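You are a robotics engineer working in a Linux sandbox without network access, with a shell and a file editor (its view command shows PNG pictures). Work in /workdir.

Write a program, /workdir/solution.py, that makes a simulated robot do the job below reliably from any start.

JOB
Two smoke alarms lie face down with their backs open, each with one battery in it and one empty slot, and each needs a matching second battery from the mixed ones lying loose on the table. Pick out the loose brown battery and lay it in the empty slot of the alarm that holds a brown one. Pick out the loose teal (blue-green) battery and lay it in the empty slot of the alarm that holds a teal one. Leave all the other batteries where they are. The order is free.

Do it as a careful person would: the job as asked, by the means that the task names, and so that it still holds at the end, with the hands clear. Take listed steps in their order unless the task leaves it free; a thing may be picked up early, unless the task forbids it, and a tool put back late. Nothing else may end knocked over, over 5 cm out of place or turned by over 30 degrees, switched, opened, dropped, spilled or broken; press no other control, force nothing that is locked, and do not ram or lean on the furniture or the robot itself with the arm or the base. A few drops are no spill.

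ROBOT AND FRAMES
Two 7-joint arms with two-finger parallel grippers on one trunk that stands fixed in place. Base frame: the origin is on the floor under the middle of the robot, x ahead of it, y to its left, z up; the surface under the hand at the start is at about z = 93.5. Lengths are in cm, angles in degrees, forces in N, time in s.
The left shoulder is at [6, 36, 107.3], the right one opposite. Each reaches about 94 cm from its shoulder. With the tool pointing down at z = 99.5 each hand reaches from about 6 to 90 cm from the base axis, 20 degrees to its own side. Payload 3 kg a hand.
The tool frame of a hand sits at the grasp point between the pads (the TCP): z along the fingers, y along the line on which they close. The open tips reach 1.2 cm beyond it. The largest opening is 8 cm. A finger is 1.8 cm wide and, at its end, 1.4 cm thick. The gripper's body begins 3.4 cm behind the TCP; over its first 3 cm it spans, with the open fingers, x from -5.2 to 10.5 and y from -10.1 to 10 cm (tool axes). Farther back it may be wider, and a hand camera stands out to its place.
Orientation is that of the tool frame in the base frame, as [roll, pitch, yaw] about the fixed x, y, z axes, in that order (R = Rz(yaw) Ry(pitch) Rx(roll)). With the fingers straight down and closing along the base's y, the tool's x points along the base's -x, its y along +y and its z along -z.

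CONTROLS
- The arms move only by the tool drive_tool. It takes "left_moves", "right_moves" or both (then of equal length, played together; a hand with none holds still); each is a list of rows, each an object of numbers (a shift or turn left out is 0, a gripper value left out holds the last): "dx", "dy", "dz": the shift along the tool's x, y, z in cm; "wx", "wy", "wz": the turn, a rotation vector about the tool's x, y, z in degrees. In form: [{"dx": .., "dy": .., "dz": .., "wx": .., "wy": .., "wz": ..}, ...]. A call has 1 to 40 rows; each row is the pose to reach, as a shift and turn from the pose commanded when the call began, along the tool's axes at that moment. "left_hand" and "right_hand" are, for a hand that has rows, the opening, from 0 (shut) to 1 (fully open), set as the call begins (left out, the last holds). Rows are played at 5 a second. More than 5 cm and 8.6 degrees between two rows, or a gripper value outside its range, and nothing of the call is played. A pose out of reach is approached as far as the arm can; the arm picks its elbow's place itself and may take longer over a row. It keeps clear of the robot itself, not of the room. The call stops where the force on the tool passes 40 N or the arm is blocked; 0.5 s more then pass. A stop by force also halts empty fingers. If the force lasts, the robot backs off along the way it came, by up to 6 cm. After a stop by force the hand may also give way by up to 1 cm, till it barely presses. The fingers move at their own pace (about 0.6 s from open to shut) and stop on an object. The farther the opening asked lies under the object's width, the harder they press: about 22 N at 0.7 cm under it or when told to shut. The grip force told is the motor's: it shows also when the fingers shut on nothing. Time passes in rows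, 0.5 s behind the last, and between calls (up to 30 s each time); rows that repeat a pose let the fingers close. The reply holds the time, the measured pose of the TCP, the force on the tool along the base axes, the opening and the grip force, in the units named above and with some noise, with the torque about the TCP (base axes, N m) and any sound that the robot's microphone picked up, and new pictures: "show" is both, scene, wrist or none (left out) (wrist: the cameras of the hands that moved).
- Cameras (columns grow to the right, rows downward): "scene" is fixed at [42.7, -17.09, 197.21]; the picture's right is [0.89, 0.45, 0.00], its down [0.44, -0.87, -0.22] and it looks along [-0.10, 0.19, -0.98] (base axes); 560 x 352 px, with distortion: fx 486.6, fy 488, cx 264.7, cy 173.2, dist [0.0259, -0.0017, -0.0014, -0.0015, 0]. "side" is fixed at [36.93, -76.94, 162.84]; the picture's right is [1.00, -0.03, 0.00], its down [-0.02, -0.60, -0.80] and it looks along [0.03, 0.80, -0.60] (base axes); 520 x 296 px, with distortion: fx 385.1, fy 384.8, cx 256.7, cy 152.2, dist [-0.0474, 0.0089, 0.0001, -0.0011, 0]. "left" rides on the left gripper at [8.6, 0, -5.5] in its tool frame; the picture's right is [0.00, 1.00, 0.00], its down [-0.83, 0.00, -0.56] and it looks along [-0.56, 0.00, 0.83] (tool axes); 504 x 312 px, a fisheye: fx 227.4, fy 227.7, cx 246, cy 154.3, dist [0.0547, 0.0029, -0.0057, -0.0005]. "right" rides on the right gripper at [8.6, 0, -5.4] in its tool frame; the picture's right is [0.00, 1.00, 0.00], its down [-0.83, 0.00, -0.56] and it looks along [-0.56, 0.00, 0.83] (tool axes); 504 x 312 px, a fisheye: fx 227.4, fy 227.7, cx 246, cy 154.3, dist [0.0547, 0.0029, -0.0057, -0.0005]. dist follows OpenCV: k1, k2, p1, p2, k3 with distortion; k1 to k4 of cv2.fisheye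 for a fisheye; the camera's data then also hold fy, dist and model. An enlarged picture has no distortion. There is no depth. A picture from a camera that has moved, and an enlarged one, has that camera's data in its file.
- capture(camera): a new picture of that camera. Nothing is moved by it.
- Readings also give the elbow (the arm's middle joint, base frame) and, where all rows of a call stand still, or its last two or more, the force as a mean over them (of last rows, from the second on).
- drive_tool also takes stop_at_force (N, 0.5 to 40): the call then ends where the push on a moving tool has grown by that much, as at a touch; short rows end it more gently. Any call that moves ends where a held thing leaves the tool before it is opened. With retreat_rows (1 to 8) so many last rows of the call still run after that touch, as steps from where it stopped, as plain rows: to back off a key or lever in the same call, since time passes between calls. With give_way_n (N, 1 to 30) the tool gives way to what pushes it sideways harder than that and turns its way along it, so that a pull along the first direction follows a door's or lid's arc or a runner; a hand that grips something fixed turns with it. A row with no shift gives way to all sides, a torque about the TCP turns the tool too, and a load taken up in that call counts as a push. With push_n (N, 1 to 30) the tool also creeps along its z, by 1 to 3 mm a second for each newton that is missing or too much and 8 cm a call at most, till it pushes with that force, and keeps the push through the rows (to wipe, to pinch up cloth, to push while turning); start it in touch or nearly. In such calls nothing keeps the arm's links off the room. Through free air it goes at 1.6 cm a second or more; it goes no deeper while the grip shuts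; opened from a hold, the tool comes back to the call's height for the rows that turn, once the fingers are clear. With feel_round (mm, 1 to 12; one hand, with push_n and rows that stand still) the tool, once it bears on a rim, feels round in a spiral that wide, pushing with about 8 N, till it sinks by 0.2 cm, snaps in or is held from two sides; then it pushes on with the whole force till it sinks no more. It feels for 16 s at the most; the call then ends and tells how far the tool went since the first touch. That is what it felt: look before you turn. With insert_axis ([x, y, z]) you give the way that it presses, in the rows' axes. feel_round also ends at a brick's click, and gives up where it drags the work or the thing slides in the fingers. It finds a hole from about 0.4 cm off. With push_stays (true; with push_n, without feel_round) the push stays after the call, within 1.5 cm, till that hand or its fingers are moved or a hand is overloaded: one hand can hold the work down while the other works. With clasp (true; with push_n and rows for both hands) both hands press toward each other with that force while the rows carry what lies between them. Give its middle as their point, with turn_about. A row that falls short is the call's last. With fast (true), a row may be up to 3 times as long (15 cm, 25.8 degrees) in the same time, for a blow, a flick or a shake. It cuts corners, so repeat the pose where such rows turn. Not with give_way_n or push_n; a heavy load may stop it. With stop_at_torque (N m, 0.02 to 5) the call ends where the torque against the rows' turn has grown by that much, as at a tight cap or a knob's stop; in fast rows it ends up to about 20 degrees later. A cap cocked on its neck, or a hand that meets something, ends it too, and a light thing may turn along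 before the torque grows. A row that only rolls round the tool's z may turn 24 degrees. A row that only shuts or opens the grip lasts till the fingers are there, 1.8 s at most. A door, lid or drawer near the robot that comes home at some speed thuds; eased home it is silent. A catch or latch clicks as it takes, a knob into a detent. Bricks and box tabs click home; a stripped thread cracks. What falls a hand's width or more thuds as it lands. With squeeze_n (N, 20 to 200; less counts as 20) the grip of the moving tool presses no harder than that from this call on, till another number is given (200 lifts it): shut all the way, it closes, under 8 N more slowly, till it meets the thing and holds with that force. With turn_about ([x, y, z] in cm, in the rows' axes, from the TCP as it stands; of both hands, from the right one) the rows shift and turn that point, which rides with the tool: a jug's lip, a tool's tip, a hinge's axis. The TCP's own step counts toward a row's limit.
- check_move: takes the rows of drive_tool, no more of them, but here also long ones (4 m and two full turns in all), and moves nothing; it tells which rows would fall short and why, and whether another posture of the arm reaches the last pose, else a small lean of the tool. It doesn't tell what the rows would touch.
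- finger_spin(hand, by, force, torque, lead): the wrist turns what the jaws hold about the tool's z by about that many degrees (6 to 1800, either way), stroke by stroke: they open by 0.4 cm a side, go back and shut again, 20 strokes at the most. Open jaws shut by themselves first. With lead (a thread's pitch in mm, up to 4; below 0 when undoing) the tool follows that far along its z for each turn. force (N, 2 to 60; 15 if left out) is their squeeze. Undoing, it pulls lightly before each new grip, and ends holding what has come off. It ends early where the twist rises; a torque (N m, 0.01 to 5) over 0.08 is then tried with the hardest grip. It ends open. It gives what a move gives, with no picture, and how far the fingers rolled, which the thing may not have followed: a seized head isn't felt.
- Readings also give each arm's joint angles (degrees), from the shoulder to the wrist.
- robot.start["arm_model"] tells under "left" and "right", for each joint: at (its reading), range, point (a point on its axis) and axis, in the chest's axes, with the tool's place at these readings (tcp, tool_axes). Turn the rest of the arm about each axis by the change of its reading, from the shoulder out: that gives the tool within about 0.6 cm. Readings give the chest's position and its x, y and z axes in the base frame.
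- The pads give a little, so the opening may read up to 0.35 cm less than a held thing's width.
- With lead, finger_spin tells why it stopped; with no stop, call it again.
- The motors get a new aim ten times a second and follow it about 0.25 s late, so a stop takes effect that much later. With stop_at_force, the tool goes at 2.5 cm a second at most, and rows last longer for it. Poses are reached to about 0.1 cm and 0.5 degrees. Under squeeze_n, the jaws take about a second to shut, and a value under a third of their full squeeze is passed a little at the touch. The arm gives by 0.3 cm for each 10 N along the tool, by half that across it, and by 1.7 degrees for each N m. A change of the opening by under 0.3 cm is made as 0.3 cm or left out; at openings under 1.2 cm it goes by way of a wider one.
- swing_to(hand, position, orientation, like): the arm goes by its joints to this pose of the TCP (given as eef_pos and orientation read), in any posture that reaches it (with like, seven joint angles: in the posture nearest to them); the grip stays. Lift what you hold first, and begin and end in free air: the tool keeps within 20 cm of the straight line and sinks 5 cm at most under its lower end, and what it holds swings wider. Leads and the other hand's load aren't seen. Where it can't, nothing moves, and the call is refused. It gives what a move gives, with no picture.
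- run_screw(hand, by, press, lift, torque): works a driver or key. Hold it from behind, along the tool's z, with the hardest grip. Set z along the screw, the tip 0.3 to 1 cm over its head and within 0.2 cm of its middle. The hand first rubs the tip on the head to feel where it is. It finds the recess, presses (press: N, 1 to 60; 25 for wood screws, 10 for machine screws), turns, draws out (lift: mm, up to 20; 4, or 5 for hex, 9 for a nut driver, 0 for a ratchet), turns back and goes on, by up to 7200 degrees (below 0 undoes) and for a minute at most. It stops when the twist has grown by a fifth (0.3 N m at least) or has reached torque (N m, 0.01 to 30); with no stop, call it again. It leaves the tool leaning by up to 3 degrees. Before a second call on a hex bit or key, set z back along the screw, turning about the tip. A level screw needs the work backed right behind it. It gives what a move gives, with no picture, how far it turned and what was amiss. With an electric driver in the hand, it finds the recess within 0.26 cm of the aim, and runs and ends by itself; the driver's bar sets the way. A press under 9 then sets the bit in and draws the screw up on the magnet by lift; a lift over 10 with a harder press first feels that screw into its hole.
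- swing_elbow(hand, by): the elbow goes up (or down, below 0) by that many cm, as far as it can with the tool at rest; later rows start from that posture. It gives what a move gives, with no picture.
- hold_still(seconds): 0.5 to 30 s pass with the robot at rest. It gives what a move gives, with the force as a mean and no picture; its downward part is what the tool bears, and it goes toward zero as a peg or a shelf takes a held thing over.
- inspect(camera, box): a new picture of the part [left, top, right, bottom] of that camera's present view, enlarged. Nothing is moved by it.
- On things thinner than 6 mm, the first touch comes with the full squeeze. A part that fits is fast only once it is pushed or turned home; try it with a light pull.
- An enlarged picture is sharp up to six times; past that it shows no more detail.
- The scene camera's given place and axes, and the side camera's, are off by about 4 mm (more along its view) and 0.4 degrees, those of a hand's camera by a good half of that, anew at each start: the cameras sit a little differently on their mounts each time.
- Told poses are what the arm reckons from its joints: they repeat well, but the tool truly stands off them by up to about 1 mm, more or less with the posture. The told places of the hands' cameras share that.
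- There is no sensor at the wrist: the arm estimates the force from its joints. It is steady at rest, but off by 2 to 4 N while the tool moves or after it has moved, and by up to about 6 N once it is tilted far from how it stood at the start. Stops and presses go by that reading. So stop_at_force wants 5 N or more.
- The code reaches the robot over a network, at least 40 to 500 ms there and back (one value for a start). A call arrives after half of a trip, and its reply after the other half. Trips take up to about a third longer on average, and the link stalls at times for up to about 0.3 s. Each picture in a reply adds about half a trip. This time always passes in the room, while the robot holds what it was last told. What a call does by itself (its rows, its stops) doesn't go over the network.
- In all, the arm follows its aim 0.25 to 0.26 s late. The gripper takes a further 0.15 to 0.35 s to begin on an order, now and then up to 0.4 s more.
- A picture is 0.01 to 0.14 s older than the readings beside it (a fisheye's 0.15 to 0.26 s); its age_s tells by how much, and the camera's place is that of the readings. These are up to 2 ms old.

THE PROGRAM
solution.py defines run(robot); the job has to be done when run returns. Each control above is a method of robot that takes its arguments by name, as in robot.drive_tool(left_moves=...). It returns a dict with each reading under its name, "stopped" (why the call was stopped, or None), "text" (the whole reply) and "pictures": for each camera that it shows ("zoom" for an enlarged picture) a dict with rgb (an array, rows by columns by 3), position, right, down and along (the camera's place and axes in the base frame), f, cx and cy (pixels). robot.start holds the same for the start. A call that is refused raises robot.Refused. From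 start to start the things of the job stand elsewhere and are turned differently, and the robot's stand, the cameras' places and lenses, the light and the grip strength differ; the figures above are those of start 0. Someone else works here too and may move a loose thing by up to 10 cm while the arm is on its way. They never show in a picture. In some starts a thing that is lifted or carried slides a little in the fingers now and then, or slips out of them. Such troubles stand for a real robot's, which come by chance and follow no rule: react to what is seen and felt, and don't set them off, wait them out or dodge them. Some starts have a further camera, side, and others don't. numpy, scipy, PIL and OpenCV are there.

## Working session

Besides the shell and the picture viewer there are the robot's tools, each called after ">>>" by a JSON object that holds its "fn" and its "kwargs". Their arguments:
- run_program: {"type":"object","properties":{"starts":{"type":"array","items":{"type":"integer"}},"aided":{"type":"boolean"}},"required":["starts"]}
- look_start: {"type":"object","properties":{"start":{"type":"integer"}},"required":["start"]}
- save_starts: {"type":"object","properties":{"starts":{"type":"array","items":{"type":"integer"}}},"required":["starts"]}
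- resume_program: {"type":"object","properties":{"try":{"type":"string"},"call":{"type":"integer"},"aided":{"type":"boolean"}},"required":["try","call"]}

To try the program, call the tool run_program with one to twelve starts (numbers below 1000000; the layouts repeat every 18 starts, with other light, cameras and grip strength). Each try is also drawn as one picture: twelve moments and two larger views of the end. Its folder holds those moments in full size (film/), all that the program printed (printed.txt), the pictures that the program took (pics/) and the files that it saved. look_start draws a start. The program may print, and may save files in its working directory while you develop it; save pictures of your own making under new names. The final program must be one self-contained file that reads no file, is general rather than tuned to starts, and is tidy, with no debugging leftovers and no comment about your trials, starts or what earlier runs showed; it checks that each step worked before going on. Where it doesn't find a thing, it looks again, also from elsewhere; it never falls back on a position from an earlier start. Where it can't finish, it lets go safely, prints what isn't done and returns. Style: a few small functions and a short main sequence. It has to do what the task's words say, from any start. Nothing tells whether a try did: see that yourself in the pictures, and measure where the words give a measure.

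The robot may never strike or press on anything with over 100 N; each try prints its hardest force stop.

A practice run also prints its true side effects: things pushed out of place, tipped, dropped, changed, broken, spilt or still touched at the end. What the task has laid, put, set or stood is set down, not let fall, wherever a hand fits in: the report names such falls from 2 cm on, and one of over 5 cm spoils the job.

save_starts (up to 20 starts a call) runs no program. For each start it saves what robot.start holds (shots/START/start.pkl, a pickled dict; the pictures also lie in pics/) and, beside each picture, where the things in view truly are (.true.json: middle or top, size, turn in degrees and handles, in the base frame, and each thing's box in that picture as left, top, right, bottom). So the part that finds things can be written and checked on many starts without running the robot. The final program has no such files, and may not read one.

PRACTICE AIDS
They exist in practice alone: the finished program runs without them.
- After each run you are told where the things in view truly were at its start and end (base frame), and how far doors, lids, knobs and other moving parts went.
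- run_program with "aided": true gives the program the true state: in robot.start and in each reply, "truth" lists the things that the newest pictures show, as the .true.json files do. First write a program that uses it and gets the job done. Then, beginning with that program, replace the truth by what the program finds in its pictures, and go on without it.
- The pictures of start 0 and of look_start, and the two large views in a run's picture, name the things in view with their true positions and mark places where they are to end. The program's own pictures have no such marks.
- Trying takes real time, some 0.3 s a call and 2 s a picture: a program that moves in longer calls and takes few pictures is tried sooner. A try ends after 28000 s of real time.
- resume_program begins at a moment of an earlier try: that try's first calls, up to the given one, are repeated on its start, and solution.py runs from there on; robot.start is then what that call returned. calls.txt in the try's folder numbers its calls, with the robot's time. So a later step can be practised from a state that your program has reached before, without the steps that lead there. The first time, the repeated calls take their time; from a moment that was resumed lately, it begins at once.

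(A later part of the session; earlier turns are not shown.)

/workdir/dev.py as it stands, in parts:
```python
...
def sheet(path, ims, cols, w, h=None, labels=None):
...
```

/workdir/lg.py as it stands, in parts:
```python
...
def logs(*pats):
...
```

```bash
cd /workdir && cat -n main.py
```

```text
     1	"""Lays a matching second battery into each of two smoke alarms and presses it home.
     2	
     3	Poses are 4 x 4 matrices in the base frame (cm, degrees) with z up. A hand's x points away from
     4	its camera and a battery's x to its plus end. An alarm's frame lies in the middle of its open back,
     5	with x toward the plus end of the empty slot.
     6	"""
     7	import cv2
     8	import numpy as np
     9	from numpy.linalg import inv, norm
    10	from scipy.spatial.transform import Rotation
    11	
    12	COLOURS = ("brown", "teal")
    13	HUES = {"brown": 24, "teal": -169, "yellow": 79}  # angles in the plane of log(R/G), log(G/B)
    14	ATTEMPTS = 5
    15	SURE = 0.42  # least contrast at which a thing counts as found
    16	
    17	TABLE = 93.5
    18	DECK = TABLE + 4.3  # the open back of an alarm
    19	CARRY, HOVER = DECK + 3.2, DECK + 5.0  # heights of the TCP with and without a battery
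    20	SHOULDERS = {"left": np.array([6, 36]), "right": np.array([6, -36])}
    21	NARROW, RELEASE, SPREAD = 0.3, 0.235, 0.465  # openings for picking, letting go and pressing
    22	
    23	RADIUS, BAND = 0.71, 1.2  # a battery is coloured from its minus end up to x = BAND
    24	SLOT = (0.1, 2.9)
    25	# Dark or yellow rectangles on an alarm's back (x, y, length, width): well, sticker and four holes.
    26	MARKS = [(0, 2.1, 5.4, 3.2), (2.1, -1.74, 2.0, 1.8), (-3.52, 0.39, 0.48, 0.4),
    27	         (3.5, 0.37, 0.39, 0.48), (-1.82, -3.44, 0.5, 0.47), (1.8, -3.45, 0.4, 0.48)]
    28	# The outline of a black finger pad: distance from its gripping face, height above the TCP.
    29	PAD = [(-0.15, -0.92), (0.93, -0.92), (0.93, 0.6), (0.8, 0.62), (0.42, 1.48), (-0.2, 1.48)]
    30	
    31	
    32	class Setback(Exception):
    33	    """A step did not work; the attempt ends and the next one starts with a new look."""
    34	
    35	
    36	# Geometry
    37	
    38	def at(x=0.0, y=0.0, z=0.0, roll=0.0, pitch=0.0, yaw=0.0):
    39	    pose = np.eye(4)
    40	    pose[:3, :3] = Rotation.from_euler("xyz", [roll, pitch, yaw], degrees=True).as_matrix()
    41	    pose[:3, 3] = x, y, z
    42	    return pose
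    43	
    44	
    45	def angles_of(pose):
    46	    return Rotation.from_matrix(pose[:3, :3]).as_euler("xyz", degrees=True)
    47	
    48	
    49	def level(pose, z):
    50	    """The pose set upright at height z."""
    51	    return at(*pose[:2, 3], z, yaw=angles_of(pose)[2])
    52	
    53	
    54	def place(pose, points):
    55	    return np.asarray(points) @ pose[:3, :3].T + pose[:3, 3]
    56	
    57	
    58	def circle(angles):
    59	    """Unit vectors round the x axis."""
    60	    return np.stack([0 * angles, np.cos(angles), np.sin(angles)], -1)
    61	
    62	
    63	def square(half, cell):
    64	    steps = np.arange(-round(half / cell), round(half / cell) + 1) * cell
    65	    return np.stack(np.meshgrid(steps, steps, [0.0], indexing="ij"), -1)[:, :, 0]
    66	
    67	
    68	TOOL = at(pitch=180)  # between a hand's frame and the robot's tool frame
    69	AXIS = np.array([1.0, 0, 0])
    70	
    71	
    72	# Pictures
    73	
    74	def project(pic, points):
    75	    x, y, z = np.moveaxis(place(inv(pic["pose"]), points), -1, 0)
    76	    x, y = x / np.maximum(z, 1e-3), y / np.maximum(z, 1e-3)
    77	    r2, k = x * x + y * y + 1e-12, pic.get("dist", np.zeros(5))
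    78	    if pic.get("model") == "fisheye":
    79	        angle = np.arctan(np.sqrt(r2))
    80	        gain = angle * np.polyval([k[3], k[2], k[1], k[0], 1], angle ** 2) / np.sqrt(r2)
    81	    else:
    82	        gain = np.polyval([k[4], k[1], k[0], 1], np.minimum(r2, 1))
    83	    return np.stack([pic["f"] * gain * x + pic["cx"], pic.get("fy", pic["f"]) * gain * y + pic["cy"]], -1)
    84	
    85	
    86	def sample(pic, image, points):
    87	    uv = project(pic, points).astype(np.float32)
    88	    return cv2.remap(image, uv[..., 0], uv[..., 1], cv2.INTER_LINEAR, borderMode=cv2.BORDER_REPLICATE)
    89	
    90	
    91	def log_light(pic, blur=0.8):
    92	    return np.log(cv2.GaussianBlur((pic["rgb"] / pic["white"]).astype(np.float32), (0, 0), blur) + 6)
    93	
    94	
    95	def chroma(pic, colour):
    96	    """Each pixel's colour as a complex number that is real and positive for the given hue."""
    97	    red, green, blue = np.moveaxis(log_light(pic, 1.2), -1, 0)
    98	    return (red - green + 1j * (green - blue)) * np.exp(-1j * np.radians(HUES[colour]))
    99	
   100	
   101	def tint(pic, colour):
   102	    """How much each pixel is of this colour, from 0 to 1."""
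   103	    c = chroma(pic, colour)
   104	    return (np.minimum(abs(c) / 0.35, 1) * np.exp(-(np.angle(c, deg=True) / 22) ** 2)).astype(np.float32)
   105	
   106	
   107	def search(pic, parts, centre, half):
   108	    """Scores and level poses, best first, where each part (image, rectangle) stands out from what is round it."""
   109	    cell = 0.25 if half > 10 else 0.15
   110	    grid, patch = square(half, cell) + centre, square(5, cell)
   111	    uv = project(pic, grid)
   112	    seen = ((uv > 0) & (uv < pic["rgb"].shape[1::-1])).all(-1)
   113	    views = [sample(pic, image, grid) * seen for image, _ in parts]
   114	    scores = []
   115	    for yaw in range(0, 360, 10):
   116	        local, contrasts = place(at(yaw=-yaw), patch)[..., :2], []
   117	        for view, (_, box) in zip(views, parts):
   118	            out = (abs(local - box[:2]) - np.divide(box[2:], 2)).max(-1)
   119	            inside, ring = out < -0.1, (out > 0.25) & (out < 1.0)
   120	            contrasts.append(cv2.filter2D(view, -1, inside / inside.sum() - ring / ring.sum()))
   121	        scores.append(np.min(contrasts, 0))
   122	    best, yaws = np.max(scores, 0), 10 * np.argmax(scores, 0)
   123	    peaks = (best == cv2.dilate(best, np.ones((round(5 / cell),) * 2))) & (best > SURE / 2)
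   124	    found = [(best[i, j], at(*grid[i, j], yaw=yaws[i, j])) for i, j in np.argwhere(peaks)]
   125	    return sorted(found, key=lambda f: -f[0])
   126	
   127	
   128	def fit(pic, image, outline, pose, spread):
   129	    """Score and pose at which the image is highest inside the outline and lowest outside it.
   130	
   131	    A random search that narrows down. The spread says how far each of x, y, z, roll, pitch and yaw
   132	    may be off; outline(eye) gives points and outward normals as seen from the camera's place.
   133	    """
   134	    rng, eye = np.random.default_rng(0), pic["pose"][:3, 3]
   135	    px_per_cm = pic["f"] / norm(pose[:3, 3] - eye)
   136	    mean, cov = np.zeros(6), np.eye(6)
   137	    for blur in np.geomspace(0.3, 0.04, 16):
   138	        smooth = cv2.GaussianBlur(image, (0, 0), max(blur * px_per_cm / 2, 0.5))
   139	        points, normals = outline(place(inv(pose @ at(*mean * spread)), eye))
   140	        tries = rng.multivariate_normal(mean, cov, 500)
   141	        shifts, turns = np.hsplit(tries * spread, 2)
   142	        turns = Rotation.from_euler("xyz", turns, degrees=True).inv().as_matrix()
   143	        inner, outer = (sample(pic, smooth, place(pose, (points + way * blur * normals) @ turns + shifts[:, None]))
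   144	                        for way in (-1, 1))
   145	        scores = np.tanh(inner - outer).mean(1)
   146	        best = np.argsort(0.004 * (tries ** 2).sum(1) - scores)[:50]
   147	        mean, cov = tries[best].mean(0), 2 * np.cov(tries[best].T) + 1e-5 * np.eye(6)
   148	    return scores[best].mean(), pose @ at(*mean * spread)
   149	
   150	
   151	# The things and their outlines
   152	
   153	def edges(polylines, normal, spacing):
   154	    """Points and outward normals along flat polylines that run anticlockwise round the normal."""
   155	    points, normals = [], []
   156	    for corners in map(np.array, polylines):
   157	        for a, b in zip(corners, corners[1:]):
   158	            count = max(2, round(norm(b - a) / spacing))
   159	            points += list(np.linspace(a, b, count + 2)[1:-1])
   160	            normals += [np.cross(b - a, normal) / norm(b - a)] * count
   161	    return np.array(points), np.array(normals)
   162	
   163	
   164	def alarm_outline(eye):
   165	    corners = [(-1, -1), (1, -1), (1, 1), (-1, 1), (-1, -1)]
   166	    return edges([[(x + i * length / 2, y + j * width / 2, 0) for i, j in corners]
   167	                  for x, y, length, width in MARKS], [0, 0, 1], 0.3)
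   168	
   169	
   170	def pads_outline(gap):
   171	    return edges([[(-0.9, side * (y + gap / 2), z) for y, z in PAD[::side]] for side in (1, -1)], AXIS, 0.12)
   172	
   173	
   174	def battery_outline(eye):
   175	    """The sides and both ends of the coloured part."""
   176	    facing, limb = np.arctan2(eye[2], eye[1]), np.arccos(min(RADIUS / norm(eye[1:]), 1))
   177	    sides, arc = circle(facing + np.repeat([-limb, limb], 14)), circle(facing + np.linspace(-1, 1, 9))
   178	    along = np.outer(np.tile(np.linspace(-2.3, BAND - 0.1, 14), 2), AXIS)
   179	    return (np.vstack([RADIUS * sides + along, RADIUS * arc + BAND * AXIS, 0.62 * arc - 2.5 * AXIS]),
   180	            np.vstack([sides, np.tile(AXIS, (9, 1)), np.tile(-AXIS, (9, 1))]))
   181	
   182	
   183	def near_end_outline(eye):
   184	    """Where the dark wrapping ends on the camera's side: at the metal disc or at the pale band."""
   185	    if eye[0] < 0:
   186	        ring = circle(np.radians(np.arange(0, 360, 10)))
   187	        return 0.6 * ring - 2.5 * AXIS, -ring
   188	    return RADIUS * circle(np.radians(np.linspace(25, 155, 24))) + BAND * AXIS, np.tile(AXIS, (24, 1))
   189	
   190	
   191	class Alarm:
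   192	    """The alarm that holds a battery of this colour."""
   193	
   194	    def __init__(self, colour):
   195	        self.colour, self.name = colour, f"alarm with a {colour} battery"
   196	        self.pose = self.slot = None
   197	
   198	    def candidates(self, pic, centre, half):
   199	        parts = [(tint(pic, self.colour), (0.45, 1.3, 3.7, 1.4)), (tint(pic, "yellow"), MARKS[1])]
   200	        return search(pic, parts, [*centre, DECK - 0.2], half)
   201	
   202	    def measure(self, pic, guess):
   203	        _, self.pose = fit(pic, -4 * log_light(pic)[..., 2], alarm_outline, level(guess, DECK), [0.3, 0.3, 0.1, 0, 0, 5])
   204	        self.slot = self.slot_state(pic)
   205	
   206	    def view(self, facing):
   207	        return level(self.pose @ at(0, 1.5) @ facing @ at(4), HOVER - 0.7)
   208	
   209	    def touch(self, facing):
   210	        return level(self.pose @ at(-1, 1.5) @ facing, DECK + 1)
   211	
   212	    def slot_state(self, pic):
   213	        """What the slot holds: a battery that is seated, laid on the spring or perched on the edge, or none."""
   214	        poses = {"seated": at(*SLOT, -0.8), "laid": at(*SLOT, -0.3, pitch=12), "perched": at(0.6, SLOT[1], -0.1, pitch=-18)}
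   215	        image = 3 * tint(pic, self.colour)
   216	        scores = {state: fit(pic, image, battery_outline, self.pose @ pose, [0.04, 0.08, 0, 0, 0, 1])[0]
   217	                  for state, pose in poses.items()}
   218	        return max(scores, key=scores.get) if max(scores.values()) > 0.25 else "empty"
   219	
   220	
   221	class Battery:
   222	    """The loose battery that belongs in an alarm."""
   223	
   224	    def __init__(self, alarm):
   225	        self.alarm, self.colour, self.name, self.pose = alarm, alarm.colour, f"loose {alarm.colour} battery", None
   226	
   227	    def candidates(self, pic, centre, half):
   228	        light = log_light(pic)
   229	        light -= np.percentile(light[..., 1], 70)
   230	        not_table = np.clip(np.maximum(5 * np.ptp(light, axis=2), -2 * light.max(2) - 1), 0, 1).astype(np.float32)
   231	        parts = [(image, (0, 0, 3.7, 1.4)) for image in (tint(pic, self.colour), not_table)]
   232	        return [(score, pose) for score, pose in search(pic, parts, [*centre, TABLE + 1], half)
   233	                if not self.seen_in_alarm(pic["pose"][:3, 3], pose[:3, 3])]
   234	
   235	    def view(self, facing):
   236	        return level(self.pose @ facing @ at(3), HOVER)
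   237	
   238	    def touch(self, facing):
   239	        return self.pose @ at(-0.9, 0, 0.89) @ facing
   240	
   241	    def seen_in_alarm(self, eye, point):
   242	        crossing = point + (eye - point) * (DECK - point[2]) / (eye[2] - point[2])
   243	        return norm(crossing - self.alarm.pose[:3, 3]) < 5
   244	
   245	    def measure(self, pic, guess):
   246	        """The plus end is the one where a paler band of the same hue goes on."""
   247	        band = RADIUS * circle(np.radians(np.linspace(50, 130, 7)))[:, None] + np.outer(np.linspace(1.4, 2.3, 9), AXIS)
   248	        hue = chroma(pic, self.colour).real.astype(np.float32)
   249	        ways = [fit(pic, 3 * tint(pic, self.colour), battery_outline,
   250	                    level(guess, TABLE + RADIUS) @ at(yaw=yaw) @ at(0.65), [0.4, 0.2, 0, 0, 0, 5]) for yaw in (0, 180)]
   251	        _, self.pose = max(ways, key=lambda way: sample(pic, hue, place(way[1], band)).mean())
   252	
   253	
   254	# The robot
   255	
   256	class Camera:
   257	    def __init__(self, robot, name):
   258	        self.robot, self.name, self.lens = robot, name, robot.start["pictures"][name]
   259	        self.pose, self.mount = np.eye(4), np.eye(4)
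   260	        self.mount[:3] = np.transpose([self.lens[key] for key in ("right", "down", "along", "position")])
   261	        rgb = self.lens["rgb"].reshape(-1, 3) + 1.0
   262	        bright = rgb[rgb.sum(1) >= np.percentile(rgb.sum(1), 60)]
   263	        self.white = np.median(bright / bright.mean(1, keepdims=True), 0)
   264	
   265	    def look(self, points=None):
   266	        """A new picture: the whole view, or the part that shows these points, enlarged."""
   267	        pose = self.pose @ self.mount
   268	        if points is None:
   269	            pic = self.robot.capture(camera=self.name)["pictures"][self.name]
   270	        else:
   271	            uv = project(dict(self.lens, pose=pose), np.reshape(points, (-1, 3)))
   272	            box = np.clip([uv.min(0) - 8, uv.max(0) + 8], 0, self.lens["rgb"].shape[1::-1])
   273	            pic = self.robot.inspect(camera=self.name, box=box.astype(int).ravel().tolist())["pictures"]["zoom"]
   274	        return dict(pic, pose=pose, white=self.white)
   275	
   276	    def sight(self, thing, centre, half):
   277	        """Picks the thing out round centre and measures it in an enlarged picture; False if it isn't there."""
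   278	        for _, guess in thing.candidates(self.look(), centre, half)[:4]:
   279	            pic = self.look(square(4.7, 4.7) + guess[:3, 3])
   280	            for contrast, guess in thing.candidates(pic, guess[:2, 3], 6)[:1]:
   281	                if contrast > SURE:
   282	                    thing.measure(pic, guess)
   283	                    return True
   284	        return False
   285	
   286	
   287	class Arm(Camera):
   288	    """An arm with the camera that rides on its hand."""
   289	
   290	    def __init__(self, robot, name):
   291	        super().__init__(robot, name)
   292	        self.side = 1 if name == "left" else -1
   293	        self.read(robot.start)
   294	        self.mount = inv(self.pose) @ self.mount
   295	        self.calibration = 0
   296	        self.picked_at = None
   297	
   298	    def read(self, reply):
   299	        self.pose = at(*reply[self.name + "_eef_pos"], *reply[self.name + "_orientation"]) @ TOOL
   300	        self.gap = reply[self.name + "_finger_gap"]
   301	        self.force = reply[self.name + "_contact_force"]
   302	
   303	    def holds_battery(self):
   304	        return 1.0 < self.gap < 1.6
   305	
   306	    def wrist_turn(self, pose):
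   307	        """How far from the middle of its range the wrist has to turn for this pose."""
   308	        x, y = pose[:2, 3] - SHOULDERS[self.name]
   309	        return (angles_of(pose)[2] - np.degrees(np.arctan2(y, x)) + 45 * self.side + 180) % 360 - 180
   310	
   311	    def turn_to(self, goal):
   312	        """The change of yaw that leads to the goal within the wrist's range."""
   313	        turn = angles_of(goal)[2] - angles_of(self.pose)[2]
   314	        return turn + 360 * round((self.wrist_turn(goal) - self.wrist_turn(self.pose) - turn) / 360)
   315	
   316	    def rows(self, poses):
   317	        steps = [TOOL @ inv(self.pose) @ pose @ TOOL for pose in poses]
   318	        values = [[*step[:3, 3], *Rotation.from_matrix(step[:3, :3]).as_rotvec(degrees=True)] for step in steps]
   319	        return [dict(zip(("dx", "dy", "dz", "wx", "wy", "wz"), map(float, row))) for row in values]
   320	
   321	    def reaches(self, poses):
   322	        """Whether the hand can go through these level poses."""
   323	        if max(abs(self.wrist_turn(pose)) for pose in poses) > 145:
   324	            return False
   325	        rows = [dict(row, wx=0, wy=0, wz=-self.turn_to(pose)) for row, pose in zip(self.rows(poses), poses)]
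   326	        return "short" not in self.robot.check_move(**{self.name + "_moves": rows})["text"]
   327	
   328	    def drive(self, poses, opening=None, **options):
   329	        if opening is not None:
   330	            options[self.name + "_hand"] = opening
   331	        reply = self.robot.drive_tool(**{self.name + "_moves": self.rows(poses)}, **options)
   332	        self.read(reply)
   333	        return not reply["stopped"]
   334	
   335	    def move(self, goal, opening=None, step=3.0, **options):
   336	        """Goes straight to the goal, corrects once if need be, and checks that it got there."""
   337	        for tolerance in (0.15, 0.6):
   338	            start, end = (np.r_[pose[:3, 3], angles_of(pose)] for pose in (self.pose, goal))
   339	            end[5] = start[5] + self.turn_to(goal)
   340	            count = int(max(norm((end - start)[:3]) / step, norm((end - start)[3:]) / 7)) + 1
   341	            poses = [at(*values) for values in np.linspace(start, end, count + 1)[1:]] + [goal]
   342	            if not all(self.drive(poses[i:i + 22], opening, **options) for i in range(0, len(poses), 22)):
   343	                break
   344	            if norm(self.pose[:3, 3] - goal[:3, 3]) < tolerance:
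   345	                return
   346	        raise Setback(f"the {self.name} hand was held up on its way")
   347	
   348	    def grip(self, opening):
   349	        self.drive([self.pose] * 5, opening)
   350	
   351	    def calibrate(self):
   352	        """Corrects the camera's place on the hand by where it sees the finger pads."""
   353	        if self.calibration < 0.85:
   354	            pads = pads_outline(self.gap)
   355	            pic = self.look(place(self.pose, 1.25 * pads[0]))
   356	            score, pose = fit(pic, -4 * log_light(pic)[..., 1], lambda eye: pads, self.pose, [0.3, 0.3, 0.3, 0, 0, 0])
   357	            if score > max(self.calibration, 0.5):
   358	                self.calibration, self.mount = score, inv(pose) @ self.pose @ self.mount
   359	
   360	    def put_back(self):
   361	        """Sets a battery that is still held down where it was picked up."""
   362	        self.move(level(self.pose, max(self.pose[2, 3], CARRY)), step=1.5)
   363	        self.move(level(self.picked_at, CARRY), step=2)
   364	        self.drive(np.linspace(self.pose, self.picked_at, 8), stop_at_force=8)
   365	        self.grip(NARROW)
   366	
   367	    def park(self):
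   368	        if self.holds_battery():
   369	            self.put_back()
   370	        self.move(at(z=max(HOVER - self.pose[2, 3], 0)) @ self.pose, step=1.5)
   371	        self.move(at(40, 50 * self.side, DECK + 24), NARROW, step=4)
   372	
   373	
   374	# The steps
   375	
   376	def survey(scene, arms, thing):
   377	    """Finds a thing from above with the arms parked, or else with each hand's camera in turn."""
   378	    found = scene.sight(thing, (32, 0), 50)
   379	    for arm, x in [(arm, x) for x in (30, 45) for arm in arms]:
   380	        if not found:
   381	            arm.move(at(x, 15 * arm.side, DECK + 18))
   382	            found = arm.sight(thing, (x + 5, 15 * arm.side), 30)
   383	            arm.park()
   384	    return found
   385	
   386	
   387	def choose_arm(arms, things):
   388	    """The arm that reaches these things most comfortably, and whether it has to face them the other way round."""
   389	    def strain(arm):
   390	        return max(abs(norm(thing.pose[:2, 3] - SHOULDERS[arm.name]) - 50) for thing in things)
   391	
   392	    for arm in sorted(arms, key=strain):
   393	        for facing in (at(), at(yaw=180)):
   394	            if arm.reaches([pose for thing in things for pose in (thing.view(facing), thing.touch(facing))]):
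   395	                return arm, facing
   396	    raise Setback("out of reach: " + " with the ".join(thing.name for thing in things))
   397	
   398	
   399	def approach(arm, thing, facing):
   400	    """Measures the thing from close by, and follows it if it isn't where it was last seen."""
   401	    for back in (0, 0, 10, 0):
   402	        if arm.holds_battery():
   403	            arm.move(level(thing.view(facing) @ at(-back), CARRY), step=2)
   404	        else:
   405	            arm.move(thing.view(facing) @ at(-back), NARROW)
   406	            arm.calibrate()
   407	        if arm.sight(thing, thing.pose[:2, 3], 15):
   408	            off = inv(arm.pose) @ thing.view(facing)
   409	            if norm(off[:2, 3]) < 2 and abs(angles_of(off)[2]) < 15:
   410	                return
   411	            if not arm.reaches([thing.view(facing)]):
   412	                raise Setback(f"the {thing.name} lies differently now")
   413	    raise Setback(f"lost sight of the {thing.name}")
   414	
   415	
   416	def pick(arm, battery, facing):
   417	    """Takes the battery near its minus end and returns its pose in the hand."""
   418	    approach(arm, battery, facing)
   419	    grasp = battery.touch(facing)
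   420	    arm.move(level(grasp, HOVER))
   421	    arm.move(at(z=2.2) @ grasp, stop_at_force=10)
   422	    arm.move(grasp, stop_at_force=10)
   423	    arm.picked_at = arm.pose
   424	    x, _, z = (inv(arm.pose) @ battery.pose)[:3, 3]
   425	    arm.grip(0)
   426	    if not arm.holds_battery():
   427	        arm.grip(NARROW)
   428	        raise Setback(f"the fingers missed the {battery.name}")
   429	    return at(x, 0, z) @ facing
   430	
   431	
   432	def see_in_hand(arm, in_hand):
   433	    """The battery's pose in the hand as the camera sees it now."""
   434	    if not arm.holds_battery():
   435	        raise Setback("the battery slipped out of the fingers")
   436	    pose = arm.pose @ in_hand
   437	    pic = arm.look(place(pose, [(x, y, z) for x in (-3.3, 3.3) for y in (-1, 1) for z in (-0.8, 0.8)]))
   438	    score, pose = fit(pic, -2.5 * log_light(pic).min(2), near_end_outline, pose, [0.4, 0.05, 0, 0, 0, 0])
   439	    return score, inv(arm.pose) @ pose
   440	
   441	
   442	def lay(arm, alarm, facing, in_hand):
   443	    """Carries the battery over and lets it go just above the slot, plus end first."""
   444	    see_in_hand(arm, in_hand)
   445	    arm.move(level(arm.pose, CARRY), step=1.5)
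   446	    approach(arm, alarm, facing)
   447	    goal = alarm.pose @ at(*SLOT, pitch=20) @ inv(in_hand)
   448	    goal[2, 3] = DECK + 1.96
   449	    arm.move(at(z=1.5) @ goal, step=2)
   450	    see_in_hand(arm, in_hand)
   451	    arm.move(goal)
   452	    arm.grip(RELEASE)
   453	    arm.move(at(z=2) @ goal)
   454	
   455	
   456	def press(arm, alarm, facing):
   457	    """Rolls one finger onto the battery's raised end while the other keeps the alarm from tipping."""
   458	    def pose(roll, sink):
   459	        return level(alarm.pose, DECK) @ at(-1, -2.5, -sink, roll) @ at(0, 4 * SPREAD + 0.7, 1.2) @ facing
   460	
   461	    arm.move(pose(16, -1.5), SPREAD)
   462	    arm.move(pose(16, -0.1))
   463	    rolling = [pose(16 - k, 0.02 * k) for k in range(1, 19)]
   464	    arm.drive(rolling + [pose(-2, 0.36 + 0.07 * min(k, 5)) for k in range(1, 8)], stop_at_force=30)
   465	    arm.move(at(z=3) @ arm.pose, step=1)
   466	
   467	
   468	def fill(scene, arms, colour):
   469	    """One attempt at one alarm, from whatever state it is in."""
   470	    alarm = Alarm(colour)
   471	    battery = Battery(alarm)
   472	    if not survey(scene, arms, alarm):
   473	        raise Setback(f"no {alarm.name} in sight")
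   474	    if alarm.slot == "empty":
   475	        if not survey(scene, arms, battery):
   476	            raise Setback(f"no {battery.name} in sight")
   477	        arm, facing = choose_arm(arms, [alarm, battery])
   478	        lay(arm, alarm, facing, pick(arm, battery, facing))
   479	    else:
   480	        arm, facing = choose_arm(arms, [alarm])
   481	    approach(arm, alarm, facing)
   482	    if alarm.slot == "laid":
   483	        press(arm, alarm, facing)
   484	        approach(arm, alarm, facing)
   485	    if alarm.slot != "seated":
   486	        raise Setback(f"the slot shows as {alarm.slot}")
   487	
   488	
   489	def run(robot):
   490	    scene, arms = Camera(robot, "scene"), [Arm(robot, "left"), Arm(robot, "right")]
   491	    for arm in arms:
   492	        arm.park()
   493	    for colour in COLOURS:
   494	        for _ in range(ATTEMPTS):
   495	            try:
   496	                fill(scene, arms, colour)
   497	                print(f"The {colour} battery is in its slot.")
   498	                break
   499	            except (Setback, robot.Refused) as setback:
   500	                print(f"{colour}: {setback}")
   501	            finally:
   502	                for arm in arms:
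   503	                    arm.park()
   504	        else:
   505	            print(f"Not done: the {colour} battery is not seated in its slot.")
```

```bash
cd /workdir && cat dbg.py && cat lg.py && cat t13.py && cat t14.py && cat t15.py && ls
```

```text
# ---- practice log
import pickle, time
np.set_printoptions(suppress=True, linewidth=200, precision=2, floatmode='fixed')
OUT = open('log.txt', 'w')
def say(*a): _print(*a, file=OUT, flush=True)
LOG, CALLS, TRUTH, STACK = [], [], {}, []
class Rec:
    def __init__(s, robot): s.r = robot; s.start = robot.start; s.Refused = robot.Refused; s.t = 0
    def __getattr__(s, name):
        def call(**kw):
            r = getattr(s.r, name)(**kw)
            s.t = r.get('time_s', s.t)
            for t in r.get('truth', []):
                if 'centre' in t and ('outer battery' in t['name'] or 'smoke alarm' in t['name']) and name in ('capture', 'inspect'): TRUTH[t['name']] = t
            extra = [l for l in r['text'].split('\n') if 'sound' in l or 'heard' in l or 'short' in l]
            if r['stopped'] or extra: say('   !', len(CALLS), STACK, r['stopped'], extra)
            CALLS.append((name, list(STACK), {k: v for k, v in r.items() if k != 'pictures'}))
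            return r
        return call
NUM = {'brown': 'four', 'teal': 'six'}
def true_pose(kind, colour):
    t = TRUTH.get(f'number {NUM[colour]} smoke alarm' if kind == 'Alarm' else f'alarm {NUM[colour]} outer battery')
    if t is None: return None
    return at(*t['centre'][:2], DECK, yaw=t['yaw'] + 90) if kind == 'Alarm' else at(*t['centre'], yaw=t['yaw'])
def err(true, pose):
    if true is None or pose is None: return ''
    d = inv(true) @ pose
    return '%s %.1f' % (d[:3, 3], angles_of(d)[2])
def wrap(owner, name, after=None):
    f = getattr(owner, name) if owner else globals()[name]
    def g(*a, **k):
        STACK.append(name)
        try: out = f(*a, **k)
        finally: STACK.pop()
        if after: after(out, *a)
        return out
    setattr(owner, name, g) if owner else globals().__setitem__(name, g)
CUR = ['brown']; FITS = []
def log_look(pic, cam, *a):
    LOG.append(dict(pic={k: v for k, v in pic.items()}, cam=cam.name, stack=list(STACK), hand=cam.pose, gap=getattr(cam, 'gap', None), truth=dict(TRUTH), colour=CUR[0], call=len(CALLS)))
def log_sight(pic, cam, thing, *a):
    CUR[0] = thing.colour
    say(len(CALLS), 't%.0f' % R[0].t, cam.name, thing.name, 'NOT FOUND' if not pic else '%s yaw %.0f fit %.2f err %s' % (thing.pose[:3, 3], angles_of(thing.pose)[2], FITS[-4 if isinstance(thing, Alarm) else -1][0], err(true_pose(type(thing).__name__, thing.colour), thing.pose)))
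def log_state(s, alarm, pic):
    t = TRUTH.get(f'alarm {NUM[alarm.colour]} outer battery')
    LOG[-1].update(alarm=alarm.pose, state=s)
    say('   state', s, np.array([f[0] for f in FITS[-3:]]), (t['centre'], t['tilt']) if t else '')
def log_hand(out, arm, in_hand, *a):
    tp = true_pose('Battery', CUR[0]); LOG[-1].update(in_hand=in_hand)
    say('   in hand gap', arm.gap, in_hand[:3, 3], 'seen %.2f' % FITS[-1][0], (inv(arm.pose) @ FITS[-1][1])[:3, 3], 'true', '' if tp is None else ((inv(arm.pose) @ tp)[:3, 3], TRUTH[f'alarm {NUM[CUR[0]]} outer battery']['tilt']))
def log_drive(out, arm, poses, *a):
    if STACK and STACK[-1] == 'press' and len(poses) > 20: say('   pressed z %.2f' % arm.pose[2, 3], arm.force)
wrap(None, 'fit', lambda out, *a: FITS.append(out))
wrap(Camera, 'look', log_look); wrap(Camera, 'sight', log_sight); wrap(Alarm, 'slot_state', log_state); wrap(None, 'see_in_hand', log_hand)
wrap(Arm, 'drive', log_drive)
wrap(Arm, 'calibrate', lambda o, arm: LOG[-1]['stack'][-1:] == ['calibrate'] and LOG[-1]['call'] == len(CALLS) and say('   cal %.2f' % FITS[-1][0], arm.mount[:3, 3]))
for n in ('press', 'lay', 'pick', 'approach', 'survey'): wrap(None, n)
real_run, R = run, []
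_print = print
def print(*a, **k):
    _print(*a, **k)
    if not k: _print('>>', *a, file=OUT, flush=True)
def run(robot):
    R.append(Rec(robot))
    try: real_run(R[0])
    finally: pickle.dump((LOG, CALLS), open('log.pkl', 'wb'))
import pickle, glob, numpy as np
from main import *
np.set_printoptions(suppress=True, linewidth=220, precision=2, floatmode='fixed', sign=' ')
NUM = {'brown': 'four', 'teal': 'six'}
def logs(*pats):
    for pat in pats:
        for d in sorted(glob.glob(f'runs/{pat}*'), key=lambda s: (s.split('_')[0], int(s.split('start')[1]))):
            try: L, C = pickle.load(open(d + '/log.pkl', 'rb'))
            except FileNotFoundError: continue
            for e in L:
                e['start'] = int(d.split('start')[1]); e['run'] = d
                e['bat'] = e['truth'].get(f"alarm {NUM[e['colour']]} outer battery")
                yield e
from lg import *
from dev import sheet
import sys
def fit2(pic, image, outline, pose, spread, b0=0.3, b1=0.04):
    rng, eye = np.random.default_rng(0), pic["pose"][:3, 3]
    px_per_cm = pic["f"] / norm(pose[:3, 3] - eye)
    mean, cov = np.zeros(6), np.eye(6)
    for blur in np.geomspace(b0, b1, 16):
        smooth = cv2.GaussianBlur(image, (0, 0), max(blur * px_per_cm / 2, 0.5))
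        points, normals = outline(place(inv(pose @ at(*mean * spread)), eye))
        tries = rng.multivariate_normal(mean, cov, 500)
        shifts, turns = np.hsplit(tries * spread, 2)
        turns = Rotation.from_euler("xyz", turns, degrees=True).inv().as_matrix()
        inner, outer = (sample(pic, smooth, place(pose, (points + way * blur * normals) @ turns + shifts[:, None])) for way in (-1, 1))
        scores = np.tanh(inner - outer if image.ndim == 2 else norm(inner - outer, axis=-1)).mean(1)
        best = np.argsort(0.004 * (tries ** 2).sum(1) - scores)[:50]
        mean, cov = tries[best].mean(0), 2 * np.cov(tries[best].T) + 1e-5 * np.eye(6)
    return scores[best].mean(), pose @ at(*mean * spread)
def held_outline(eye):
    way = np.sign(eye[0])
    top, ring = circle(np.radians(np.linspace(20, 160, 16))), circle(np.radians(np.arange(0, 360, 12)))
    limb = np.arccos(RADIUS / norm(eye[1:])); sides = circle(np.pi/2 + np.repeat([-limb, limb], 10))
    along = np.outer(np.tile(np.linspace(0.3, 2.3, 10), 2), AXIS)
    end = {1: 2.4, -1: -2.47}
    pts = [0.6 * ring + end[way] * AXIS, RADIUS * top + 1.3 * AXIS, RADIUS * top - way * 2.38 * AXIS, RADIUS * sides + along]
    return np.vstack(pts), np.vstack([ring, np.tile(AXIS, (16, 1)), top, sides])
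if __name__ == '__main__':
  H=[e for e in logs('012') if 'in_hand' in e and e['stack'][-2]=='lay']
  H=[e for i,e in enumerate(H) if i%3!=1]
  rng=np.random.default_rng(0)
  for name,b0,b1,gain,gc in [('a',0.2,0.03,1.5,0),('b',0.2,0.03,1,4),('c',0.12,0.03,1,4)]:
    R=[];ims=[]
    for e in H:
        pic=e['pic']; L=log_light(pic); img=(gain*L+gc*(L-L.mean(2,keepdims=True))).astype(np.float32)
        start=e['hand']@e['in_hand']@at(rng.uniform(-.4,.4),0,rng.uniform(-.15,.15),pitch=rng.uniform(-6,6))
        sc,p=fit2(pic,img,held_outline,start,[0.4,0.03,0.2,0,6,0],b0,b1)
        b=e['bat']; d=p[:3,3]-b['centre']; a=np.radians(angles_of(p)[2])
        R.append([sc,d[0]*np.cos(a)+d[1]*np.sin(a),d[2],angles_of(p)[1]-b['tilt'],e['in_hand'][0,3]>0])
        im=pic['rgb'].astype(float); im=np.clip(im*190/np.percentile(im,97),0,255).astype(np.uint8).copy()
        P,_=held_outline(place(inv(p),pic['pose'][:3,3]))
        for u,v in project(pic,place(p,P)): cv2.circle(im,(int(u),int(v)),2,(0,255,0),-1)
        ims.append(im[40:470,140:370])
    R=np.array(R)
    for f in(1,0):
        r=R[R[:,4]==f,:4]; print(name,f,len(r),'min %.2f'%r[:,0].min(),'med',np.median(r,0),'std',r.std(0),'max',abs(r-np.median(r,0)).max(0))
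    if name=='b': sheet('v/hf.png',ims[:24],12,130,243)
from t13 import *
H=[e for e in logs('012') if 'in_hand' in e and e['stack'][-2]=='lay']
H=[e for i,e in enumerate(H) if i%3!=1]+[e for e in logs('013') if 'in_hand' in e]
def mk(var):
    def outline(eye):
        top = circle(np.radians(np.linspace(20, 160, 16)))
        limb = np.arccos(RADIUS / norm(eye[1:]))
        if eye[0] < 0:
            ring = circle(np.radians(np.arange(0, 360, 12))); sides = circle(np.pi/2 + np.repeat([-limb, limb], 10))
            along = np.outer(np.tile(np.linspace(0.3, 2.3, 10), 2), AXIS)
            return np.vstack([0.62*ring - 2.47*AXIS, RADIUS*top + 1.3*AXIS, RADIUS*top + 2.38*AXIS, RADIUS*sides+along]), np.vstack([ring, np.tile(AXIS,(16,1)), top, sides])
        sides = circle(np.pi/2 + np.repeat([-limb, limb], 10)); along = np.outer(np.tile(np.linspace(0.3, 2.3, 10), 2), AXIS)
        P=[RADIUS*top + 1.3*AXIS, RADIUS*top - 2.4*AXIS, RADIUS*sides+along]; N=[np.tile(AXIS,(16,1)), top, sides]
        if var>=1: P+=[-0.68*top+2.38*AXIS]; N+=[-top]
        if var>=2: P+=[0.62*top+2.4*AXIS]; N+=[top]
        return np.vstack(P),np.vstack(N)
    return outline
for name,var,b0,b1,gain,gc,gt,fl in [('n1',0,0.12,0.03,1,4,0,1),('n2',0,0.12,0.03,1,0,1.5,1),('f0',0,0.12,0.03,1,4,0,0),('f1',1,0.12,0.03,1,4,0,0),('f1t',1,0.12,0.03,1,0,1.5,0),('f2',2,0.12,0.03,1,4,0,0)]:
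    R=[];ims=[];rng=np.random.default_rng(0)
    for e in H:
        if (e['in_hand'][0,3]>0)!=fl: continue
        pic=e['pic']; L=log_light(pic); img=np.dstack([gain*L+gc*(L-L.mean(2,keepdims=True)),gt*tint(pic,e['colour'])]).astype(np.float32)
        nom=e['hand']@e['in_hand']
        start=nom@at(rng.uniform(-.4,.4),0,rng.uniform(-.15,.15),pitch=rng.uniform(-6,6))
        sc,p=fit2(pic,img,mk(var),start,[0.3,0.03,0.2,0,6,0],b0,b1)
        b=e['bat'] or dict(centre=nom[:3,3],tilt=angles_of(nom)[1]+1); d=p[:3,3]-b['centre']; a=np.radians(angles_of(p)[2])
        R.append([sc,d[0]*np.cos(a)+d[1]*np.sin(a),d[2],angles_of(p)[1]-b['tilt']])
    r=np.array(R); print(name,len(r),'min %.2f'%r[:,0].min(),'med',np.median(r,0),'std',r.std(0),'max',abs(r-np.median(r,0)).max(0),'bad',(abs(r[:,1]-np.median(r[:,1]))>.3).sum())
from t13 import *
S=[e for e in logs('012','013') if e.get('state') in('seated','laid') and e['cam']!='scene']
def flip(e): return abs(angles_of(inv(e['alarm'])@e['hand'])[2])>90
P={'seated':at(*SLOT,-0.8),'laid':at(*SLOT,-0.3,pitch=12)}
for st in P:
  for fl in (0,1):
    X=[(inv(e['alarm']@P[st])@fit2(e['pic'],3*tint(e['pic'],e['colour']),battery_outline,e['alarm']@P[st],[0.2,0.1,0,0,0,1],0.3,0.06)[1])[:2,3] for e in S if e['state']==st and flip(e)==fl]
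    print(st,fl,len(X),np.mean(X,0),np.std(X,0))
for du,b1 in((0.07,0.04),(0.07,0.1)):
  hyp=[at(0.1+du,2.9,-0.8),at(0.1+du,2.9,-0.55,pitch=6),at(0.1+du/2,2.9,-0.3,pitch=12),at(0.6,2.9,-0.1,pitch=-18)]
  for st in P:
    for fl in (0,1):
        R=np.array([[fit2(e['pic'],3*tint(e['pic'],e['colour']),battery_outline,e['alarm']@h,[0.04,0.08,0,0,0,1],0.2,b1)[0] for h in hyp] for e in S if e['state']==st and flip(e)==fl])
        k=0 if st=='seated' else 2
        print(du,b1,st,fl,'mean',R.mean(0),'min own %.2f'%R[:,k].min(),'min margins',(R[:,[k]]-R).min(0))
base.py
base2.py
cal.pkl
dbg.py
dev.py
exp.py
exp2.py
exp3.py
exp4.py
lg.py
log.txt
main.py
mm.py
mont.py
mount.pkl
pics
rep.py
runs
shots
solution.py
start0
t1.py
t10.py
t11.py
t12.py
t13.py
t14.py
t15.py
t2.py
t3.py
t4.py
t5.py
t6.py
t7.py
t8.py
t9.py
tr.py
v
vis0.py
vis1.py
vis2.py
```

```bash
cd /workdir && cp main.py main_v1.py && cat dev.py | head -60 && ls runs | tail -30 && cat runs/013_start27/log.txt && ls runs/013_start27 runs/013_start27/film
```

```text
import json, cv2, numpy as np, glob, pickle
def load(path):
    path = path.replace('.png', '')
    d = json.load(open(path + '.json'))
    p = {k: (np.array(v, float) if isinstance(v, list) else v) for k, v in d.items()}
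    p['rgb'] = cv2.imread(path + '.png')[:, :, ::-1].copy()
    return p
def save(path, rgb): cv2.imwrite(path, np.clip(rgb, 0, 255).astype(np.uint8)[:, :, ::-1] if rgb.ndim == 3 else np.clip(rgb, 0, 255).astype(np.uint8))
def data(pattern='runs/008_*'):
    out = []
    for d in sorted(glob.glob(pattern), key=lambda s: int(s.split('start')[1])):
        for e in pickle.load(open(d + '/data.pkl', 'rb')):
            e['start'] = int(d.split('start')[1]); e['T'] = {t['name']: t for t in e['truth']}; out.append(e)
    return out
def sheet(path, ims, cols, w, h=None, labels=None):
    h = h or w
    S = np.zeros((h * -(-len(ims) // cols), w * cols, 3), np.uint8)
    for i, im in enumerate(ims):
        im = np.clip(im, 0, 255).astype(np.uint8)
        if im.ndim == 2: im = np.dstack([im] * 3)
        s = min(w / im.shape[1], h / im.shape[0])
        im = cv2.resize(im, (int(im.shape[1] * s), int(im.shape[0] * s)), interpolation=cv2.INTER_AREA if s < 1 else cv2.INTER_CUBIC)
        if labels: cv2.putText(im, labels[i], (3, 13), 0, 0.45, (255, 255, 0), 1)
        S[i // cols * h:][:im.shape[0], i % cols * w:i % cols * w + im.shape[1]] = im
    save(path, S)
def H(R, p):
    M = np.eye(4); M[:3, :3] = R; M[:3, 3] = p; return M
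NOM = H(np.array([[0, 1, 0], [-0.8269, 0, -0.5623], [-0.5623, 0, 0.8269]]).T, [8.58, 0, -5.52])
def mounted(pic, M):
    return dict(pic, position=M[:3, 3], right=M[:3, 0], down=M[:3, 1], along=M[:3, 2])
def hand_data(pattern='runs/008_*'):
    from vis1 import white_of
    D = [e for e in data(pattern) if 'side' in e]; W = {}
    for e in D:
        k = e['start'], e['side']
        if k not in W: W[k] = white_of(load(glob.glob(f"{pattern}start{e['start']}")[0] + f"/pics/000_{e['side']}"))
        e['pic']['white'] = W[k]; e['tool'] = H(e['R'], e['p'])
    return D
007_start3
007_start4
008_start12
008_start14
008_start15
008_start17
008_start5
008_start8
009_start8
010_start18
010_start26
011_start8
012_start19
012_start20
012_start21
012_start22
012_start23
012_start24
012_start25
012_start26
013_start1036
013_start27
013_start28
013_start29
013_start30
013_start31
013_start32
013_start33
013_start34
013_start35
   state empty [ 0.00 -0.00 -0.00] 
6 t7 scene alarm with a brown battery [ 49.75 -10.63  97.80] yaw -0 fit 0.87 err 
8 t7 scene loose brown battery [30.05  1.84 94.21] yaw 10 fit 0.81 err 
   cal 0.99 [-8.48 -0.25  5.51]
14 t16 right loose brown battery [30.34  2.57 94.21] yaw 10 fit 0.78 err 
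   in hand gap 1.3 [ 0.91  0.00 -0.88] seen 0.81 [ 0.88  0.02 -0.88] true 
   state empty [-0.00 -0.00  0.00] 
23 t31 right alarm with a brown battery [49.95 -9.87 97.73] yaw -0 fit 0.89 err 
   in hand gap 1.3 [ 0.91  0.00 -0.88] seen 0.53 [ 0.88 -0.03 -0.88] true 
   state laid [0.48 0.66 0.45] 
31 t39 right alarm with a brown battery [49.94 -9.84 97.83] yaw -0 fit 0.79 err 
   ! 33 ['press', 'drive'] stopped in row 19 (right hand): the force on the tool passed its limit at 40 N (the readings are from after the stop); the commanded pose is now the measured one []
   pressed z 98.97 [-2.3, 0.6, 1.1]
   state seated [0.48 0.36 0.27] 
38 t50 right alarm with a brown battery [49.97 -9.93 97.76] yaw -1 fit 0.93 err 
>> The brown battery is in its slot.
   state empty [-0.00  0.00  0.00] 
45 t58 scene alarm with a teal battery [49.78 14.36 97.78] yaw 0 fit 0.92 err 
47 t58 scene loose teal battery [39.94 22.93 94.21] yaw -149 fit 0.70 err 
   cal 0.89 [-8.50 -0.13  5.57]
53 t67 left loose teal battery [40.12 23.52 94.21] yaw -149 fit 0.72 err 
   in hand gap 1.3 [ 0.89  0.00 -0.88] seen 0.85 [ 0.83  0.02 -0.88] true 
   state empty [-0.00  0.00  0.00] 
63 t84 left alarm with a teal battery [50.05 15.00 97.71] yaw -0 fit 0.85 err 
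   in hand gap 1.3 [ 0.89  0.00 -0.88] seen 0.94 [ 0.82  0.01 -0.88] true 
   state laid [0.36 0.66 0.44] 
71 t93 left alarm with a teal battery [50.03 15.08 97.77] yaw -0 fit 0.74 err 
   pressed z 98.99 [-1.1, 1.0, 15.8]
   state seated [0.52 0.35 0.29] 
79 t106 left alarm with a teal battery [50.12 14.98 97.79] yaw -0 fit 0.82 err 
>> The teal battery is in its slot.
runs/013_start27:
calls.txt
film
film.png
log.pkl
log.txt
pics
printed.txt
solution.py

runs/013_start27/film:
00_0s.png
01_8s.png
02_15s.png
03_27s.png
04_39s.png
05_53s.png
06_60s.png
07_73s.png
08_84s.png
09_96s.png
10_108s.png
11_114s.png
```

```bash
cd /workdir && cat > t16.py <<'E'
from lg import *
from dev import sheet
E=[e for e in logs('013_start27') if e['cam']!='scene']
ims=[];lab=[]
for e in E[:14]:
    im=e['pic']['rgb'].astype(float); ims.append(im*190/np.percentile(im,97)); lab.append('/'.join(e['stack'][-3:]))
sheet('v/a.png',ims,5,320,320,lab)
E
python t16.py
```

```text
(no output)
```

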